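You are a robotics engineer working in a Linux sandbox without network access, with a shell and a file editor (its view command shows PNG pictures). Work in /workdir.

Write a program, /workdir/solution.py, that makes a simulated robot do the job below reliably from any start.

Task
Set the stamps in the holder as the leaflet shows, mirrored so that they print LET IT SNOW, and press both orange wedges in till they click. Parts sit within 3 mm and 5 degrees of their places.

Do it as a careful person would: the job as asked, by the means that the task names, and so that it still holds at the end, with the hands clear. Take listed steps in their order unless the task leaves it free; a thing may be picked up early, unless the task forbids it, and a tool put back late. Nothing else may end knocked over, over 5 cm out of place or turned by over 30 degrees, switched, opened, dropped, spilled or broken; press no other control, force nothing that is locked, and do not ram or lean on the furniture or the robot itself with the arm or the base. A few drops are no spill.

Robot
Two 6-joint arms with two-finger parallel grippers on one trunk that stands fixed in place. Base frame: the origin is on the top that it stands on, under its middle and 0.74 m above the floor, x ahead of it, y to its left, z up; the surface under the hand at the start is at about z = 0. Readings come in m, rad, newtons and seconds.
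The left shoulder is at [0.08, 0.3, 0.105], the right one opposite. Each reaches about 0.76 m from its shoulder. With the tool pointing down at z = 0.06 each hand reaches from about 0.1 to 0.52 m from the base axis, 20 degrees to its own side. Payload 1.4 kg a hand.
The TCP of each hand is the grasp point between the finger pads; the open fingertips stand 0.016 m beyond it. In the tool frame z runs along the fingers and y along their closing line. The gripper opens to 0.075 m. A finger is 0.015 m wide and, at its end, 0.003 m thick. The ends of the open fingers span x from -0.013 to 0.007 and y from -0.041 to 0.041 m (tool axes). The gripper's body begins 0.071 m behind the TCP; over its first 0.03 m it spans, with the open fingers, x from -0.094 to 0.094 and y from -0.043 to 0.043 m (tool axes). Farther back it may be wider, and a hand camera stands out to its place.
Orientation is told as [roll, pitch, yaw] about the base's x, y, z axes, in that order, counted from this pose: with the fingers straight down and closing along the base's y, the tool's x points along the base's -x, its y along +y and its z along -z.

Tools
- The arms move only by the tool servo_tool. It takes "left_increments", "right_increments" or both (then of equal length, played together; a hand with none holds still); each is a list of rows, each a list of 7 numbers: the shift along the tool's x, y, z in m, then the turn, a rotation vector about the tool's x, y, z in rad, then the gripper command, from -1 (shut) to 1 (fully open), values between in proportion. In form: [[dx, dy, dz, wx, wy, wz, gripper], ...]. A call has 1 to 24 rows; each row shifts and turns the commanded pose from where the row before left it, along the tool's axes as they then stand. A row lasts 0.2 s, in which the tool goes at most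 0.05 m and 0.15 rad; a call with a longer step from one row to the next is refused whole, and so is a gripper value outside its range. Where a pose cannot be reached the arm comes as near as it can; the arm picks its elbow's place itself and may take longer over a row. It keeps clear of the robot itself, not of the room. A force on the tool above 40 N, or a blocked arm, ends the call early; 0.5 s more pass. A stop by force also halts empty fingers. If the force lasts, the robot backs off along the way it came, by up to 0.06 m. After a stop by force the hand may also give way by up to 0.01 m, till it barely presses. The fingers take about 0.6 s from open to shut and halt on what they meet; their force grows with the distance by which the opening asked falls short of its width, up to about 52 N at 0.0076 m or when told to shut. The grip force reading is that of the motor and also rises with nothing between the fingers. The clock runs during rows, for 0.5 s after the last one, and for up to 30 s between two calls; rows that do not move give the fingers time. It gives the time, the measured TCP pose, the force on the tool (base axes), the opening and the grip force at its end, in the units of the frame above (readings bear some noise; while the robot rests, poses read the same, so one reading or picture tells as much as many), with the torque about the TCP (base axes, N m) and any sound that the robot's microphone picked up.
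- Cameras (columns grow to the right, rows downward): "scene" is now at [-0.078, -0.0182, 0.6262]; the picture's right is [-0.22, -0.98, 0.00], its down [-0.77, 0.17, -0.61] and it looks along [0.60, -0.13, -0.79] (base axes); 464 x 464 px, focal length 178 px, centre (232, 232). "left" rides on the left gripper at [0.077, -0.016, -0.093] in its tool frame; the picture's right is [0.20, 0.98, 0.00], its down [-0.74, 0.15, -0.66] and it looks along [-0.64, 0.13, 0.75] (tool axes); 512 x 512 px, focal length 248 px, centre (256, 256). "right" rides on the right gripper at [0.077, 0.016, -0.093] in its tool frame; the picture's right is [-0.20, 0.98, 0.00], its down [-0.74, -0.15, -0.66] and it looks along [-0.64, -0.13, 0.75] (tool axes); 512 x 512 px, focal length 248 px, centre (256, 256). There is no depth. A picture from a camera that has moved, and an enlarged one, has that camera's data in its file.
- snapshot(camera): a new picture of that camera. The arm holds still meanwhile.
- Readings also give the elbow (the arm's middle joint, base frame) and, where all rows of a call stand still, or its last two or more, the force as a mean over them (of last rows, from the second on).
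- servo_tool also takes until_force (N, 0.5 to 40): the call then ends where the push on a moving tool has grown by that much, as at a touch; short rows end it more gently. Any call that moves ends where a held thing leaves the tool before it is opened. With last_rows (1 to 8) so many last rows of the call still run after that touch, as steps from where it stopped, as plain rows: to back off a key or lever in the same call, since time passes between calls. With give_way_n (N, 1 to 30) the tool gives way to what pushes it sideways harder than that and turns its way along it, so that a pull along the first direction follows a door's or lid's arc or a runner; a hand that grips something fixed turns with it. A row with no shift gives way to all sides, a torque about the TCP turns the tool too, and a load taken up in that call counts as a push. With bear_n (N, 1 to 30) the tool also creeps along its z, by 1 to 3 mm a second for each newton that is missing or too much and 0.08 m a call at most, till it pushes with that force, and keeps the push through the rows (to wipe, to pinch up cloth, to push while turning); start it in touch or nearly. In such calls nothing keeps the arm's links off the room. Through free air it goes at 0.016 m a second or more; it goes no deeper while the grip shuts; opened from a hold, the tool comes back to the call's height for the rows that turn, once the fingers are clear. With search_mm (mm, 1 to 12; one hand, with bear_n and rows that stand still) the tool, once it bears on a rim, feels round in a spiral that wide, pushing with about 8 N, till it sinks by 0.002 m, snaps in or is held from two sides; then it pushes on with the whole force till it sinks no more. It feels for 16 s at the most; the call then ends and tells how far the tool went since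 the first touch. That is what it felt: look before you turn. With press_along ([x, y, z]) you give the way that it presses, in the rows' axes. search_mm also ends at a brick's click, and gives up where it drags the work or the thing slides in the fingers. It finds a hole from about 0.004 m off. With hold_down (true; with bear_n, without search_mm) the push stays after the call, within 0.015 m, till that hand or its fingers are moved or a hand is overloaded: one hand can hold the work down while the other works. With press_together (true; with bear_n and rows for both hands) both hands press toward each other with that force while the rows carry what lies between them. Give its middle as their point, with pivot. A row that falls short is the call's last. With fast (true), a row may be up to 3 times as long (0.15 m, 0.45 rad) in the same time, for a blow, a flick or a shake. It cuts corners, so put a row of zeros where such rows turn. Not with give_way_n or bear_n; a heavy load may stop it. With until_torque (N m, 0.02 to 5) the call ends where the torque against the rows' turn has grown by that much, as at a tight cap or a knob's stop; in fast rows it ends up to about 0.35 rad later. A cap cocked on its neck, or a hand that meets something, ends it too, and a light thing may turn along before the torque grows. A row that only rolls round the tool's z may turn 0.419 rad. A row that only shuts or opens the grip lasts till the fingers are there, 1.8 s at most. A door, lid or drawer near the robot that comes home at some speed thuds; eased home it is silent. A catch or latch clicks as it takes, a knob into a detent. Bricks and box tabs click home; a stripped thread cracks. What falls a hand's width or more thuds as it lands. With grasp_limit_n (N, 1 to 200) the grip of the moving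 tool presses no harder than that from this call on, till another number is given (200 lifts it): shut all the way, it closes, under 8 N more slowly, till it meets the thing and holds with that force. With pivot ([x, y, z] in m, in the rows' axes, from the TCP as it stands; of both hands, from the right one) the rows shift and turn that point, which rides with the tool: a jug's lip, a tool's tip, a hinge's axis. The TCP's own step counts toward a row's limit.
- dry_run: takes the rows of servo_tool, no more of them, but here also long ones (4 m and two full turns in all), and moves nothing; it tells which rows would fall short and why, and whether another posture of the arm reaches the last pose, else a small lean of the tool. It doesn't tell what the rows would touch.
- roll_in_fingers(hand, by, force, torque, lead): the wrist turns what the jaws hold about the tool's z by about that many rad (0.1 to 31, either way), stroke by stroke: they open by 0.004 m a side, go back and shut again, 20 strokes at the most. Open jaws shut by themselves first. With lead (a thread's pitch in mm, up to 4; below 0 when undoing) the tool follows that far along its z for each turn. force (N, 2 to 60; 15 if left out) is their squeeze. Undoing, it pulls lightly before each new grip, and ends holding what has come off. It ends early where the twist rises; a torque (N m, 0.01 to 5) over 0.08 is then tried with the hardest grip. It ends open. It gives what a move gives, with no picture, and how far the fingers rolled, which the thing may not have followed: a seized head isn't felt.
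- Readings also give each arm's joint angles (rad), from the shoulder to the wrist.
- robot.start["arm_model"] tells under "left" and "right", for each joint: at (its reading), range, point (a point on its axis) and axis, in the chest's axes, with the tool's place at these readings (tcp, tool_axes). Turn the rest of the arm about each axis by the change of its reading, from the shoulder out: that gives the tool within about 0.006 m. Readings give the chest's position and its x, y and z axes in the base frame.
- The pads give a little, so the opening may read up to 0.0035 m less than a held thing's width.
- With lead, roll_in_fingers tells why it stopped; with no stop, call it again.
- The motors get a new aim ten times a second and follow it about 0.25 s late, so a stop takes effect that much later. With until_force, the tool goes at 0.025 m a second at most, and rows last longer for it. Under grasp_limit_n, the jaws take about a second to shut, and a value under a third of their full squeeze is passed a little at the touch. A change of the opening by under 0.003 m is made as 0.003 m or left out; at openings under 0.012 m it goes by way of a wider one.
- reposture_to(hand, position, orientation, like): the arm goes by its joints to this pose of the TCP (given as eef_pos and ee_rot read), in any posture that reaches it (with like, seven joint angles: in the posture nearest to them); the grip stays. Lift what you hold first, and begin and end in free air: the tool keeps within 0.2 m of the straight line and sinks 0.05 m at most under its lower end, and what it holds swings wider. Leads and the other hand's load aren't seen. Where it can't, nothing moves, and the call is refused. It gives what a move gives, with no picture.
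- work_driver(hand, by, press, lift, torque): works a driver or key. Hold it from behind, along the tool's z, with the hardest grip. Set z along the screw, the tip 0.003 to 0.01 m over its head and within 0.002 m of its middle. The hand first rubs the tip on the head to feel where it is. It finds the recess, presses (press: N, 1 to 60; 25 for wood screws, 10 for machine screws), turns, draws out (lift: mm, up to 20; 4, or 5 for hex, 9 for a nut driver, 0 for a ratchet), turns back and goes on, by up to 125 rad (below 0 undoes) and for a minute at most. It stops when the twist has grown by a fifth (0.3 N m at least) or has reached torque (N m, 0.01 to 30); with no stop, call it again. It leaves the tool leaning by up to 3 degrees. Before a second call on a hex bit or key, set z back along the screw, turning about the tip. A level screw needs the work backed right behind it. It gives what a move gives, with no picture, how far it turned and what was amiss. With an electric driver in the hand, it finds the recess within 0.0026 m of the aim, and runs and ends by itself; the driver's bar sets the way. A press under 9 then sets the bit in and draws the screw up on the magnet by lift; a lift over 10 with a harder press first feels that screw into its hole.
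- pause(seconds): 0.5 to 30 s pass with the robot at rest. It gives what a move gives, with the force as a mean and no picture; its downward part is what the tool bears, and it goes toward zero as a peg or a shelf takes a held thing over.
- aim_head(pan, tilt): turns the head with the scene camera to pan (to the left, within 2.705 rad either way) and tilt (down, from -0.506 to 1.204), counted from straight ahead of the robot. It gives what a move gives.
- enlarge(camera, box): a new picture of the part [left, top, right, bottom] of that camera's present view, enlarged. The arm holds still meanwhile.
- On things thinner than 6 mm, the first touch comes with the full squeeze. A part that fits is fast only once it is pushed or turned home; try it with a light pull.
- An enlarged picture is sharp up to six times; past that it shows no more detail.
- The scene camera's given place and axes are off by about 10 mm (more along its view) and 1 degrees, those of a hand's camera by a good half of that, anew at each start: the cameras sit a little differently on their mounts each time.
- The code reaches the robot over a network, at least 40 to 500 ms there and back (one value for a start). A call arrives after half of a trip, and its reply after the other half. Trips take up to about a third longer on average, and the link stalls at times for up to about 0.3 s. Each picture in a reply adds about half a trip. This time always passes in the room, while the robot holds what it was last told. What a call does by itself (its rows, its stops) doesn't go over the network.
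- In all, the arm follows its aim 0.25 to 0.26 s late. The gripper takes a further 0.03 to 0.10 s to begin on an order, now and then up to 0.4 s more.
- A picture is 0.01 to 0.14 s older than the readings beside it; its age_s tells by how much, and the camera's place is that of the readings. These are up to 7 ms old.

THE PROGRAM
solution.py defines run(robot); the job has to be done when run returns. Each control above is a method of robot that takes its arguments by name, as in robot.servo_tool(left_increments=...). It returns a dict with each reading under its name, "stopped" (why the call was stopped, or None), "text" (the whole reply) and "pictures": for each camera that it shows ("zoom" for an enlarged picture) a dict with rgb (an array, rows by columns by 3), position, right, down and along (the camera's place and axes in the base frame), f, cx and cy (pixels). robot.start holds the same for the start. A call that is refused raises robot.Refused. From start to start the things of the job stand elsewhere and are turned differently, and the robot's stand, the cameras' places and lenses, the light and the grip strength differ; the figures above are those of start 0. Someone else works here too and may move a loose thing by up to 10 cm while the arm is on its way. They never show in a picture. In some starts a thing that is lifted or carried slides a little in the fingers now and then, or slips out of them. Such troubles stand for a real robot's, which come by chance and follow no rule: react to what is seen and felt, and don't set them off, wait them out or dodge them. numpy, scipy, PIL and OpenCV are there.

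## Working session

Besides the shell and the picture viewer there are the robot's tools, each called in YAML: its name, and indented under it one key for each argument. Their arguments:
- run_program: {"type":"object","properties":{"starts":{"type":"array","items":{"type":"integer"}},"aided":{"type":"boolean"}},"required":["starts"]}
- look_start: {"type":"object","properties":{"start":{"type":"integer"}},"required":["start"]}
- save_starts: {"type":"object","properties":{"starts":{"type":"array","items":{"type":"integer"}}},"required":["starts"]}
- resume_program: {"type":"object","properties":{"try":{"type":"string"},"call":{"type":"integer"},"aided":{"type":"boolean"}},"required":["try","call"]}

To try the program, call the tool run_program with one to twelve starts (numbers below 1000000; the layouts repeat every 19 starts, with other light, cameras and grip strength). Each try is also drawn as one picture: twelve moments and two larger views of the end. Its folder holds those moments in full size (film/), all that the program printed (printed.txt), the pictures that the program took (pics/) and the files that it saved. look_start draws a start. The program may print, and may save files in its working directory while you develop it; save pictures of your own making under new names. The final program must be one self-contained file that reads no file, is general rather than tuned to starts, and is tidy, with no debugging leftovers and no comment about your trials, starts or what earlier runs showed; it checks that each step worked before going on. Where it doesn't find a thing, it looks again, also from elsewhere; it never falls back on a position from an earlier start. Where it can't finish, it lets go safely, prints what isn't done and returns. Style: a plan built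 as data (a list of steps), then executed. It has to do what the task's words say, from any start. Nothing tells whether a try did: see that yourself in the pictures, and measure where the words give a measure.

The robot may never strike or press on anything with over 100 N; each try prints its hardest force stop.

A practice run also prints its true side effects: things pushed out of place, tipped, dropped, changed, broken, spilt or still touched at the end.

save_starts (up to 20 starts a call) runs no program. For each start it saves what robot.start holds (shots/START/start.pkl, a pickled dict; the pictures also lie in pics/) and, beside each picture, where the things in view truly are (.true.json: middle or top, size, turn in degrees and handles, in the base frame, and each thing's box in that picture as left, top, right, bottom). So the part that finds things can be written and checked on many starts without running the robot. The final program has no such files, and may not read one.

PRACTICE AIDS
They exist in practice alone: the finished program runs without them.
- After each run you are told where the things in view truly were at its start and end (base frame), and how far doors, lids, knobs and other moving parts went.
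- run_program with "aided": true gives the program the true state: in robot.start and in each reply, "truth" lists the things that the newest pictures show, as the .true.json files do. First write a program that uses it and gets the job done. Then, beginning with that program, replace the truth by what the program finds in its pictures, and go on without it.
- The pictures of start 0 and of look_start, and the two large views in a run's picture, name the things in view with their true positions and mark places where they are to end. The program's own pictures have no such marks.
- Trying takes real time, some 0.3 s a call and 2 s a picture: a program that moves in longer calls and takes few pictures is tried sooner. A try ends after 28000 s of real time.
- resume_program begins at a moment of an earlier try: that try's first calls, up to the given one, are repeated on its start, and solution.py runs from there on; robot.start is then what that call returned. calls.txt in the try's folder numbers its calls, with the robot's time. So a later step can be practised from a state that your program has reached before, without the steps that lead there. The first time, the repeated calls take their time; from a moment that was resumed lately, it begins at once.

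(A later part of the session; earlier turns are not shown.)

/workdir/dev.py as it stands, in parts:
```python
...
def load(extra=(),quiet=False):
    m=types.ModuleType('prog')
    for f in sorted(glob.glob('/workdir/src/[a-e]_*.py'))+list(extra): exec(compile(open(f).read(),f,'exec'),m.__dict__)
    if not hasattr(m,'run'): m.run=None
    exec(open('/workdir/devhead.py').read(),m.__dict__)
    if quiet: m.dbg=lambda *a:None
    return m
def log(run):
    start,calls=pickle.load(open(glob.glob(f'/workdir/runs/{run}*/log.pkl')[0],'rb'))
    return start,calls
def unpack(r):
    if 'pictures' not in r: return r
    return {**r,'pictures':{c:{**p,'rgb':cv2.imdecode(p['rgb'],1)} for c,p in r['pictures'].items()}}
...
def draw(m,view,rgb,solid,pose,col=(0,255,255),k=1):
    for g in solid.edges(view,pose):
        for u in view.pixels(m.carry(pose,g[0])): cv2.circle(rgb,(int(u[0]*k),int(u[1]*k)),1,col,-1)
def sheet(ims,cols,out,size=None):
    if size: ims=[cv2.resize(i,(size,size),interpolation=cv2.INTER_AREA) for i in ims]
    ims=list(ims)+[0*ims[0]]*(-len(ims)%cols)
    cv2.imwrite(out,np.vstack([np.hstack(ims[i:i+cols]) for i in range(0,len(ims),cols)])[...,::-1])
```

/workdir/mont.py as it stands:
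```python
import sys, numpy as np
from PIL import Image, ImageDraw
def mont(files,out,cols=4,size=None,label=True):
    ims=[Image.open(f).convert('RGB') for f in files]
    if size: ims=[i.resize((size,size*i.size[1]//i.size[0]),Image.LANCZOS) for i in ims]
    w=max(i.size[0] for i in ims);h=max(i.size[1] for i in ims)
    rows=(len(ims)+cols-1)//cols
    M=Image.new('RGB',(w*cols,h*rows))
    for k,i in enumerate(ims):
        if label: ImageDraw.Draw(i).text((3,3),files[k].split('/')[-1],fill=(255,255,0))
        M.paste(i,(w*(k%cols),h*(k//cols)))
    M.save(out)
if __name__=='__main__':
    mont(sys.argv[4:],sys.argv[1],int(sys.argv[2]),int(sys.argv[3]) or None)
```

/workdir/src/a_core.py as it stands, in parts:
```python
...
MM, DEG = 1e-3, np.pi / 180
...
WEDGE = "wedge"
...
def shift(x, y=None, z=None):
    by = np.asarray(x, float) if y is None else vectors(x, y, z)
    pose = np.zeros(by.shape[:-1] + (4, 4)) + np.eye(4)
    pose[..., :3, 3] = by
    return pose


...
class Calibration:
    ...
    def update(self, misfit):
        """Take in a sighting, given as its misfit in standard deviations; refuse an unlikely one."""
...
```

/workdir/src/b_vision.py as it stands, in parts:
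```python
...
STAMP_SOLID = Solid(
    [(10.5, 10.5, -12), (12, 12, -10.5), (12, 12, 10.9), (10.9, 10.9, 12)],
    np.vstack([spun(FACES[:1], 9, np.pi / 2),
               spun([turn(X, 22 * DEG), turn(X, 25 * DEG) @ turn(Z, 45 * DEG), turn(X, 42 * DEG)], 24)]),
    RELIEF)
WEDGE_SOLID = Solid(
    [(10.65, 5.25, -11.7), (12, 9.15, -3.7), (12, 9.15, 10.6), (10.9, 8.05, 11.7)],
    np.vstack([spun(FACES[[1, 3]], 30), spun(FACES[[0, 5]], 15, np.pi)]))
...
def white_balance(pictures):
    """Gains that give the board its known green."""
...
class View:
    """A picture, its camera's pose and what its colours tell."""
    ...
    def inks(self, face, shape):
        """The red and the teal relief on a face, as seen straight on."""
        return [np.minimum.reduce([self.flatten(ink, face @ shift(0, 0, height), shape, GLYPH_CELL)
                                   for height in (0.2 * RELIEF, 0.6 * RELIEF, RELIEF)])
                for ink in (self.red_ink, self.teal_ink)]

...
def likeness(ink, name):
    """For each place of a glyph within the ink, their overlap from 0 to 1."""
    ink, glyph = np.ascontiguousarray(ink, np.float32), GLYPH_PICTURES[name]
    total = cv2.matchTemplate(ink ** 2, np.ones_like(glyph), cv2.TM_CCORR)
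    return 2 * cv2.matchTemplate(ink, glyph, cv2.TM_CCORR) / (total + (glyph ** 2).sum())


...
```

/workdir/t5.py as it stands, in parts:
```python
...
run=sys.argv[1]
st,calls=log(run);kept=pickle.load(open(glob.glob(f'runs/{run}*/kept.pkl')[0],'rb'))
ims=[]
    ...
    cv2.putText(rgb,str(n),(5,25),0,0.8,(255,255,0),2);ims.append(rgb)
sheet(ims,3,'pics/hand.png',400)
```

run_program:
  starts: [8]

```text
start 8: the program ran to its end; ended at 416 s after 287 calls; force stops 0; side effects: none; picture: runs/011_start8/film.png
truly, at the start (base frame, m): letter l stamp middle [0.278, -0.018, 0.021], turned -90.0 degrees; letter e stamp middle [0.153, -0.35, 0.021], turned 114.0 degrees; letter t stamp middle [0.273, -0.326, 0.021], turned 153.0 degrees; snowflake peg stamp middle [0.214, 0.005, 0.021], turned 179.0 degrees; letter i stamp middle [0.155, -0.417, 0.021], turned -81.0 degrees; letter t stamp middle [0.297, 0.027, 0.021], turned -84.0 degrees; snowflake peg stamp middle [0.208, 0.081, 0.021], turned -163.0 degrees; letter s stamp middle [0.311, 0.122, 0.021], turned 30.0 degrees; letter n stamp middle [0.34, -0.463, 0.021], turned 67.0 degrees; letter o stamp middle [0.143, 0.102, 0.021], turned -147.0 degrees; letter w stamp middle [0.337, -0.294, 0.021], turned 165.0 degrees; snowflake peg stamp middle [0.223, -0.413, 0.021], turned 73.0 degrees; locking wedge middle [0.365, -0.174, 0.017], turned 136.0 degrees; locking wedge middle [0.388, -0.305, 0.017], turned -28.0 degrees; snowflake t-shirt middle [0.233, 0.329, 0.032], its own corners (two of the hem, then the upper outer ends) [[0.154, 0.325, 0.001], [0.226, 0.333, 0.001], [0.282, 0.231, 0.001], [0.178, 0.406, 0.001]], the middle of its top edge [0.317, 0.306, 0.005], 20%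 lying open; stamp holder middle [0.255, -0.17, 0.018], turned -90.0 degrees
truly, at the end (base frame, m): letter l stamp middle [0.278, -0.24, 0.03], turned -90.0 degrees; letter e stamp middle [0.278, -0.216, 0.03], turned -90.0 degrees; letter t stamp middle [0.278, -0.192, 0.03], turned -90.0 degrees; snowflake peg stamp middle [0.278, -0.168, 0.03], turned 90.0 degrees; letter i stamp middle [0.278, -0.144, 0.03], turned 90.0 degrees; letter t stamp middle [0.278, -0.12, 0.03], turned -90.0 degrees; snowflake peg stamp middle [0.208, 0.081, 0.021], turned -163.0 degrees; letter s stamp middle [0.311, 0.122, 0.021], turned 30.0 degrees; letter n stamp middle [0.34, -0.463, 0.021], turned 67.0 degrees; letter o stamp middle [0.143, 0.102, 0.021], turned -147.0 degrees; letter w stamp middle [0.337, -0.294, 0.021], turned 165.0 degrees; snowflake peg stamp middle [0.223, -0.413, 0.021], turned 73.0 degrees; locking wedge middle [0.278, -0.097, 0.029], turned -90.0 degrees; locking wedge middle [0.388, -0.305, 0.017], turned -28.0 degrees; stamp holder middle [0.255, -0.17, 0.018], turned -90.0 degrees; green project board middle [0.295, -0.17, 0.004], turned -90.0 degrees
Done.
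```

```bash
cd /workdir; grep '  aim\|  IN' runs/011_start8/notes.txt | cut -c1-100; sed -n '/== set wedge/,$p' runs/011_start8/notes.txt | grep -v '  off \|part?\|  is ' | sed 's/stopped in row.*got//' | cut -c1-260
```

```text
[79]   aim [ 1.09 -0.12 15.25 -0.14  0.15 -0.01]
[81]   aim [ 0.34 -0.48 13.   -0.2   0.22  0.05]
[82]   IN False [ 0.01 -0.55  4.45 -0.2   0.22  0.05]
[100]   aim [ 0.82 -0.77 14.62 -0.29 -0.03 -0.01]
[102]   aim [ 0.52  0.08 12.6  -0.45  0.22  0.25]
[103]   IN False [ 0.29 -0.8   2.71 -0.17  0.05  0.22]
[121]   aim [ 0.48 -0.76 15.03  0.37  0.35 -0.07]
[123]   aim [-0.39 -1.18 12.22 -0.05  0.17 -0.  ]
[124]   IN False [-0.27 -0.6   3.39  0.01  0.06  0.07]
[142]   aim [ 1.16 -0.48 14.18 -0.38  0.26  0.22]
[144]   aim [ 1.1  -0.36 13.15 -0.42  0.27  0.13]
[146]   aim [ 0.7  -0.13 11.38 -0.22  0.18 -0.12]
[147]   IN False [-0.34  0.54  3.46 -0.16  0.02 -0.1 ]
[167]   aim [-1.22 -1.27 17.38  0.09  0.12  0.04]
[169]   aim [-0.31 -0.4  14.45  0.14  0.09  0.12]
[170]   IN False [ 0.53 -0.22  2.26  0.03  0.03  0.01]
[188]   aim [-1.22 -0.4  15.82  0.05 -0.18 -0.29]
[190]   aim [-0.18  0.55 13.24  0.06 -0.22 -0.24]
[191]   IN False [ 0.25 -0.2   4.05 -0.11 -0.01 -0.03]
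[236]   aim [-1.41 -0.92 15.56 -0.23  0.07 -0.27]
[238]   aim [-0.96 -0.52 13.61 -0.25  0.05 -0.01]
[240]   aim [-0.5   0.09 12.7  -0.35  0.08 -0.01]
[241]   IN False [ 1.45  0.16  3.22 -0.06 -0.1   0.13]
[197] ===== set wedge in row 1
[197] PICK wedge right 4.534 [ 375.27 -172.79   32.21] tilt -0.000
[198]   play right 10 t 311.200 [ 374.67 -174.09   72.09] F [1.6, 1.5, 0.5] w 0.034  
[199]   moved [ 0.19 -1.38 -1.68 -0.   -0.16  0.  ]
[200]   play right 3 t 313.000 [ 373.94 -172.61   56.35] F [0.7, -0.6, 2.1] w 0.034  
[201]   play right 8 t 315.200 [ 374.84 -173.25   31.97] F [-0.3, -0.1, 1.3] w 0.034  
[202]   play right 1 t 316.300 [ 374.43 -172.53   31.35] F [-1.8, -0.9, 0.4] w 0.023  
[203]   play right 5 t 317.900 [ 375.88 -171.47   69.04] F [-1.4, -0.7, -1.3] w 0.023  
[204]   grasp [0.71 0.68] [-4.71 -0.27 18.61] [-3.9  -0.   16.52] [-0.48  0.04  0.02]
[204] PUT 4.534 [ 0.23 -0.02  0.01] -0.000
[205]   play right 24 t 323.700 [225.82 -18.98  75.61] F [0.4, -1.0, 1.0] w 0.023  
[206]   grasp [0.73 0.79] [-4.82 -0.27 18.71] [-4.71 -0.27 18.61] [0.18 0.04 0.02]
[207]   play right 4 t 325.500 [223.7  -18.68  45.17] F [2.0, 1.1, 0.5] w 0.023  
[208]   play right 7 t 327.600 [224.05 -18.42  33.61] F [0.5, -0.5, 0.7] w 0.023 "]
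[208]   landed [-0.65 -0.41  2.28  0.08 -0.02 -0.16]
[209]   play right 1 t 328.700 [224.05 -18.42  33.61] F [-0.1, -0.1, 0.7] w 0.034  
[210]   play right 4 t 330.200 [224.54 -17.68  63.34] F [-0.1, -0.4, -2.0] w 0.034  
[210] PICK wedge right 3.619 [222.27 -17.74  29.72] tilt 35.000
[211]   play right 24 t 336.400 [222.07 -28.49  77.6 ] F [-0.1, -2.4, 0.2] w 0.034  
[212]   play right 3 t 337.700 [221.61 -17.73  70.19] F [0.3, -2.1, -0.3] w 0.034  
[213]   moved [0.9  3.72 1.6  0.   0.79 0.  ]
[214]   play right 3 t 339.400 [221.31 -18.    58.72] F [1.2, 1.4, -0.2] w 0.034  
[215]   play right 8 t 341.700 [219.78 -17.9   35.24] F [-0.3, 0.3, 1.5] w 0.034  
[216]   play right 1 t 342.800 [219.68 -18.15  34.9 ] F [0.1, 2.0, 2.7] w 0.023  
[217]   play right 5 t 344.400 [219.97 -17.41  71.78] F [0.3, -0.9, -1.4] w 0.023  
[218]   grasp [0.73 0.87] [-4.52 -0.28 18.79] [-3.54 -0.   17.44] [-0.44  0.03  0.  ]
[218] PUT 3.083 [ 0.23 -0.02  0.01] -45.000
[219]   play right 23 t 350.000 [209.16 -20.84  70.4 ] F [0.3, -0.5, -0.1] w 0.023  
[220]   grasp [0.52 0.81] [-4.43 -0.31 18.14] [-4.52 -0.28 18.79] [0.43 0.03 0.01]
[221]   play right 4 t 351.800 [210.86 -20.11  38.09] F [-0.9, -0.6, 1.3] w 0.023  
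[222]   play right 7 t 353.700 [212.31 -20.87  31.23] F [-2.0, 0.3, 0.6] w 0.023 "]
[222]   landed [-1.15 -0.79 -0.4  -0.09 -0.04  0.12]
[223]   play right 1 t 354.900 [212.21 -20.77  31.22] F [-0.1, 0.3, 0.1] w 0.034  
[224]   play right 4 t 356.400 [213.29 -21.29  62.79] F [0.7, -0.7, -0.8] w 0.034  
[224] PICK wedge right 1.232 [226.68 -21.16  37.74] tilt 5.000
[225]   play right 11 t 360.000 [228.39 -20.76  77.9 ] F [-0.9, -0.6, -1.6] w 0.034  
[226]   moved [-1.26  4.17 -0.69 -0.    0.   -0.04]
[227]   play right 3 t 361.700 [223.02 -23.5   62.13] F [0.5, 0.5, 0.5] w 0.034  
[228]   play right 8 t 364.000 [223.08 -21.87  38.63] F [0.0, 0.7, 0.9] w 0.034  
[229]   play right 1 t 365.000 [223.   -22.08  38.54] F [-0.6, -0.4, 2.5] w 0.023  
[230]   play right 5 t 366.700 [223.04 -21.57  75.65] F [0.4, 0.4, -1.4] w 0.023  
[231]   grasp [0.78 0.63] [-3.41 -0.23 19.91] [-2.61 -0.   17.52] [-0.41 -0.01  0.01]
[232]   play right 14 t 370.500 [281.3  -93.54  84.31] F [-2.0, -1.9, -0.8] w 0.023  
[233]   holder 0.523 [ 0.83  0.32 -0.51  0.06  0.08 -0.04]
[234]   grasp [0.79 0.86] [-3.73 -0.23 20.38] [-3.41 -0.23 19.91] [0.78 0.   0.04]
[235]   play right 7 t 373.100 [283.2  -95.74  63.67] F [0.5, 0.4, 1.0] w 0.023  
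[236]   holder 0.512 [ 0.86  1.59 -1.49  0.25  0.07  0.04]
[236]   aim [-1.41 -0.92 15.56 -0.23  0.07 -0.27]
[237]   play right 2 t 374.500 [283.49 -95.34  61.66] F [0.5, -1.2, 0.8] w 0.023  
[238]   holder 0.521 [ 0.72  1.59 -1.57  0.26  0.08  0.06]
[238]   aim [-0.96 -0.52 13.61 -0.25  0.05 -0.01]
[239]   play right 2 t 375.800 [284.51 -94.75  60.82] F [-2.3, -2.0, -1.1] w 0.023  
[240]   holder 0.510 [ 1.25  1.52 -1.47  0.25  0.1   0.05]
[240]   aim [-0.5   0.09 12.7  -0.35  0.08 -0.01]
[241]   play right 8 t 378.400 [286.39 -94.72  51.33] F [-0.5, -0.5, 0.8] w 0.023  
[241]   IN False [ 1.45  0.16  3.22 -0.06 -0.1   0.13]
[242]   play right 2 t 379.400 [286.49 -94.62  50.7 ] F [-1.9, -0.9, 2.0] w 0.023  
[242]   packed [ 1.52  0.22  2.59 -0.17  0.01  0.12]
[243]   play right 6 t 381.000 [285.41 -94.69  47.73] F [0.4, -0.5, 1.8] w 0.023 "]
[243]   floor [ 0.38  0.23 -0.37  0.06  0.18  0.1 ]
[244]   play right 1 t 381.900 [285.93 -95.09  47.83] F [-0.8, -1.3, -0.3] w 0.034  
[245]   play right 4 t 383.400 [286.71 -95.47  78.13] F [-0.6, 0.3, -1.5] w 0.034  
[246]   holder 0.519 [ 0.88  0.6  -0.62  0.15  0.35 -0.12]
[247] ===== press the wedge of row 1 home
[247] PRESS [[0.   0.02 0.12  inf  inf  inf  inf  inf  inf  inf  inf  inf]
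 [ inf 0.75  inf  inf  inf  inf 0.92  inf 0.57  inf 1.72  inf]] 0
[248]   play right 16 t 387.800 [280.88 -94.26  82.48] F [0.3, 0.2, 0.5] w 0.000  
[249]   holder 0.880 [ 2.3   1.24 -2.02  0.43  0.34 -0.16]
[250]   play right 3 t 389.400 [284.45 -93.27  65.78] F [-0.1, -0.2, 0.5] w 0.000  
[251]   play right 2 t 390.400 [284.28 -93.86  63.87] F [-0.4, 1.2, 0.9] w 0.000  
[252]   holder 0.717 [ 2.48  1.18 -2.62  0.14  0.17 -0.11]
[252]   depth -6 [-0.58 -0.67 -9.97 -0.26 -0.35  0.09] 0
[253]   play right 2 t 391.700 [283.78 -93.85  62.26] F [-0.1, -0.8, 0.7] w 0.000  
[254]   holder 0.741 [ 2.39  1.69 -2.56  0.2   0.2   0.04]
[254]   depth -5 [-0.35 -1.18 -8.25 -0.2  -0.38  0.13] 0
[255]   play right 2 t 393.100 [283.88 -93.64  60.95] F [-0.3, -0.3, 1.3] w 0.000  
[256]   holder 0.741 [ 2.36  1.74 -2.7   0.25  0.18  0.05]
[256]   depth -4 [-0.52 -1.   -7.01 -0.15 -0.36  0.13] 0
[257]   play right 2 t 394.500 [283.38 -93.42  59.15] F [0.2, 0.8, 1.0] w 0.000  
[258]   holder 0.748 [ 1.96  1.99 -2.61  0.31  0.16  0.05]
[258]   depth -3 [-0.43 -1.01 -5.03 -0.09 -0.33  0.13] 0
[259]   play right 2 t 395.800 [284.1  -93.43  58.14] F [-0.6, 0.1, 2.2] w 0.000  
[260]   holder 0.745 [ 2.5   1.61 -2.72  0.29  0.15  0.05]
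[260]   depth -2 [-0.62 -0.66 -4.15 -0.11 -0.33  0.14] 0
[261]   play right 2 t 397.200 [283.9  -93.32  57.92] F [0.0, -0.4, 4.1] w 0.000  
[262]   holder 0.736 [ 2.39  1.59 -2.75  0.21  0.16  0.06]
[262]   depth -1 [-0.54 -0.57 -4.07 -0.13 -0.23  0.14] 0
[263]   play right 2 t 398.500 [283.8  -93.23  57.94] F [-0.2, -1.1, 4.9] w 0.000  
[264]   holder 0.734 [ 2.41  1.68 -2.9   0.27  0.14  0.06]
[264]   depth 0 [-0.43 -0.53 -4.16 -0.19 -0.21  0.14] 0
[265]   play right 2 t 399.900 [283.2  -93.12  57.43] F [2.4, 0.6, 10.4] w 0.000  
[266]   holder 0.733 [ 2.27  1.8  -3.18  0.2   0.19  0.06]
[266]   depth 1 [ 0.05 -0.58 -4.02 -0.26 -0.13  0.14] 0
[267]   play right 2 t 401.200 [283.21 -93.32  57.33] F [1.7, 0.5, 10.2] w 0.000  
[268]   holder 0.747 [ 2.41  1.63 -3.24  0.17  0.19  0.07]
[268]   depth 2 [ 0.17 -0.63 -4.02 -0.29 -0.08  0.15] 0
[269]   play right 2 t 402.600 [283.42 -93.03  56.37] F [3.3, 0.6, 13.7] w 0.000  ['heard: snap']
[270]   holder 0.712 [ 1.99  1.99 -3.29  0.21  0.15  0.19]
[270]   depth 3 [-0.63 -0.73 -3.05 -0.47 -0.16  0.26] 0
[271]   play right 2 t 403.900 [283.33 -93.03  56.16] F [2.7, 0.7, 16.2] w 0.000  
[272]   holder 0.723 [ 1.93  1.97 -3.45  0.14  0.15  0.22]
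[272]   depth 4 [-0.63 -0.75 -3.08 -0.54 -0.05  0.29] 0
[273]   play right 2 t 405.300 [283.13 -93.02  55.96] F [3.1, 0.3, 18.3] w 0.000  
[274]   holder 0.702 [ 1.8   1.93 -3.51  0.07  0.19  0.25]
[274]   depth 5 [-0.58 -0.76 -3.04 -0.61 -0.08  0.32] 0
[275]   play right 2 t 406.600 [283.26 -93.35  55.9 ] F [3.4, 0.3, 20.3] w 0.000  
[276]   holder 0.712 [ 1.86  1.7  -3.42  0.04  0.26  0.21]
[276]   depth 6 [-0.57 -0.87 -2.96 -0.99 -0.04  0.39] 0
[277]   play right 2 t 408.100 [283.26 -93.35  55.9 ] F [2.3, 0.0, 21.6] w 0.000  
[278]   holder 0.721 [ 1.91  1.67 -3.39  0.02  0.27  0.22]
[278]   depth 7 [-0.52 -0.85 -2.96 -1.01 -0.06  0.4 ] 0
[279]   play right 2 t 409.400 [282.57 -93.75  55.19] F [2.4, -0.1, 22.5] w 0.000  
[280]   holder 0.734 [ 1.26  1.24 -3.98 -0.09  0.28  0.27]
[280]   depth 8 [-0.53 -0.88 -2.98 -1.11  0.04  0.45] 0
[281]   play right 2 t 410.800 [282.08 -94.14  54.8 ] F [3.8, -0.2, 22.9] w 0.000  
[282]   holder 0.714 [ 0.8   0.8  -4.18 -0.2   0.31  0.28]
[282]   depth 9 [-0.5  -0.9  -2.93 -1.22  0.02  0.46] 0
[283]   play right 2 t 412.100 [281.39 -94.43  54.1 ] F [3.7, -1.5, 24.9] w 0.000  
[284]   holder 0.697 [ 0.09  0.53 -4.94 -0.18  0.31  0.29]
[284]   depth 10 [-0.52 -0.92 -2.97 -1.27  0.13  0.47] 0
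[285]   play right 2 t 413.500 [281.29 -94.63  54.  ] F [3.7, 0.1, 25.0] w 0.000  
[286]   holder 0.716 [ 0.05  0.3  -5.   -0.25  0.37  0.29]
[286]   depth 11 [-0.44 -0.93 -3.04 -1.34  0.07  0.47] 0
[287]   play right 5 t 415.400 [283.57 -92.99  87.79] F [0.5, 0.3, -2.1] w 0.000  
[287] cpu 26.480
```

```bash
cd /workdir; ls pics | tr '\n' ' '; ls runs/003_start11/pics | grep png | tr '\n' ' '; ls runs/004_start0/pics | grep png | tr '\n' ' '
```

```text
a.png b.png calls.png col.png hand.png m1.png m2.png 000_left.png 000_right.png 000_scene.png 001_zoom.png 002_zoom.png 003_zoom.png 004_zoom.png 005_zoom.png 006_zoom.png 007_zoom.png 008_zoom.png 000_left.png 000_right.png 000_scene.png 026_right.png 027_zoom.png 030_right.png 031_zoom.png 033_right.png 035_zoom.png 037_right.png 038_zoom.png 041_right.png 042_zoom.png 045_right.png 046_zoom.png 050_right.png 051_zoom.png 054_right.png 055_zoom.png 056_scene.png 057_zoom.png 059_scene.png 060_zoom.png 061_right.png 
```

```bash
cd /workdir; python3 mont.py pics/m1.png 4 300 runs/003_start11/pics/00[1-8]_zoom.png
```

```text
(no output)
```

View /workdir/pics/m1.png

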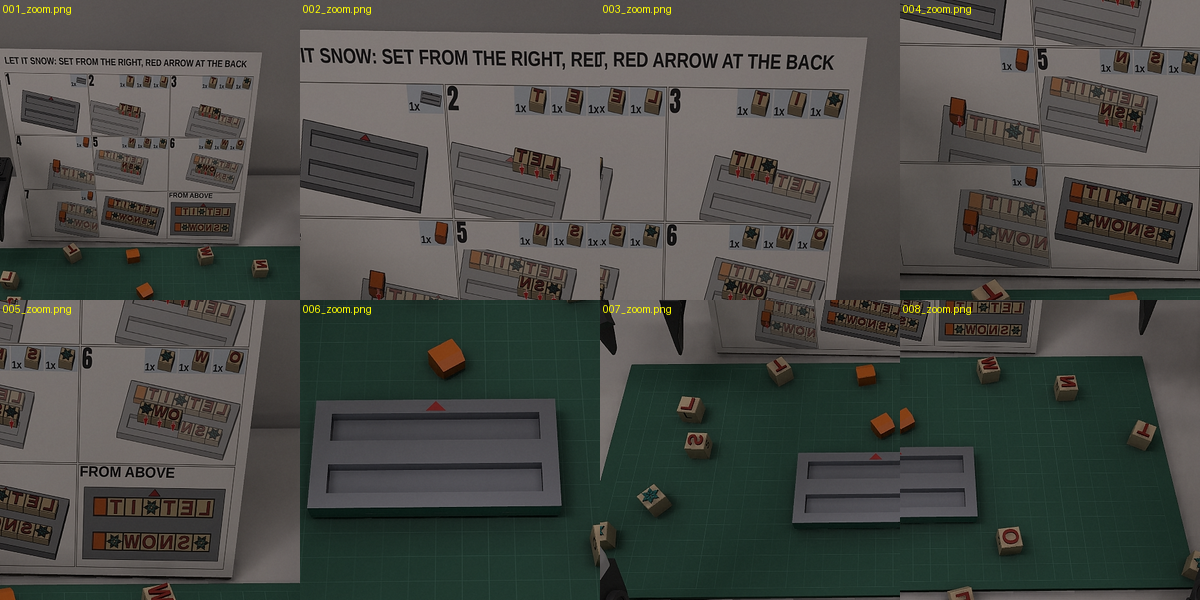

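```bash
cd /workdir; cat > t9.py <<'E'
from dev import *
m=load();globals().update({k:v for k,v in m.__dict__.items() if k[0]!='_'})
run=sys.argv[1]
st,calls=log(run);kept=pickle.load(open(glob.glob(f'runs/{run}*/kept.pkl')[0],'rb'))
ims=[]
for n,kind,name,holder,seat,place in [k for k in kept if k[1]=='seated']:
    pic=unpack(calls[n-1][2])['pictures']['zoom']
    view=View(pic,place,white_balance([unpack(calls[n-2][2])['pictures'][calls[n-2][1]['camera']]]))
    rgb=np.clip(255*(pic['rgb']/255.)**0.7,0,255).astype(np.uint8).copy()
    draw(m,view,rgb,WEDGE_SOLID if name==WEDGE else STAMP_SOLID,holder@seat)
    if name!=WEDGE:
        ink=view.inks(holder@seat@shift(0,0,12*MM),(56,76))[name=='*']
        l=likeness(ink,name);print(n,name,l.max(),(np.array(np.unravel_index(l.argmax(),l.shape))-[6,16])*.5)
    cv2.putText(rgb,str(n),(5,25),0,0.8,(255,255,0),2);ims.append(rgb)
sheet(ims,4,'pics/hand.png',320)
E
python3 t9.py 011
```

```text
88 L 0.9756221 [-0.5 -0.5]
109 E 0.9573554 [ 0. -1.]
130 T 0.9648203 [ 0.5 -0.5]
153 * 0.8624494 [ 0. -1.]
176 I 0.9825897 [-0.5  0.5]
197 T 0.9797137 [ 0.5 -1. ]
```

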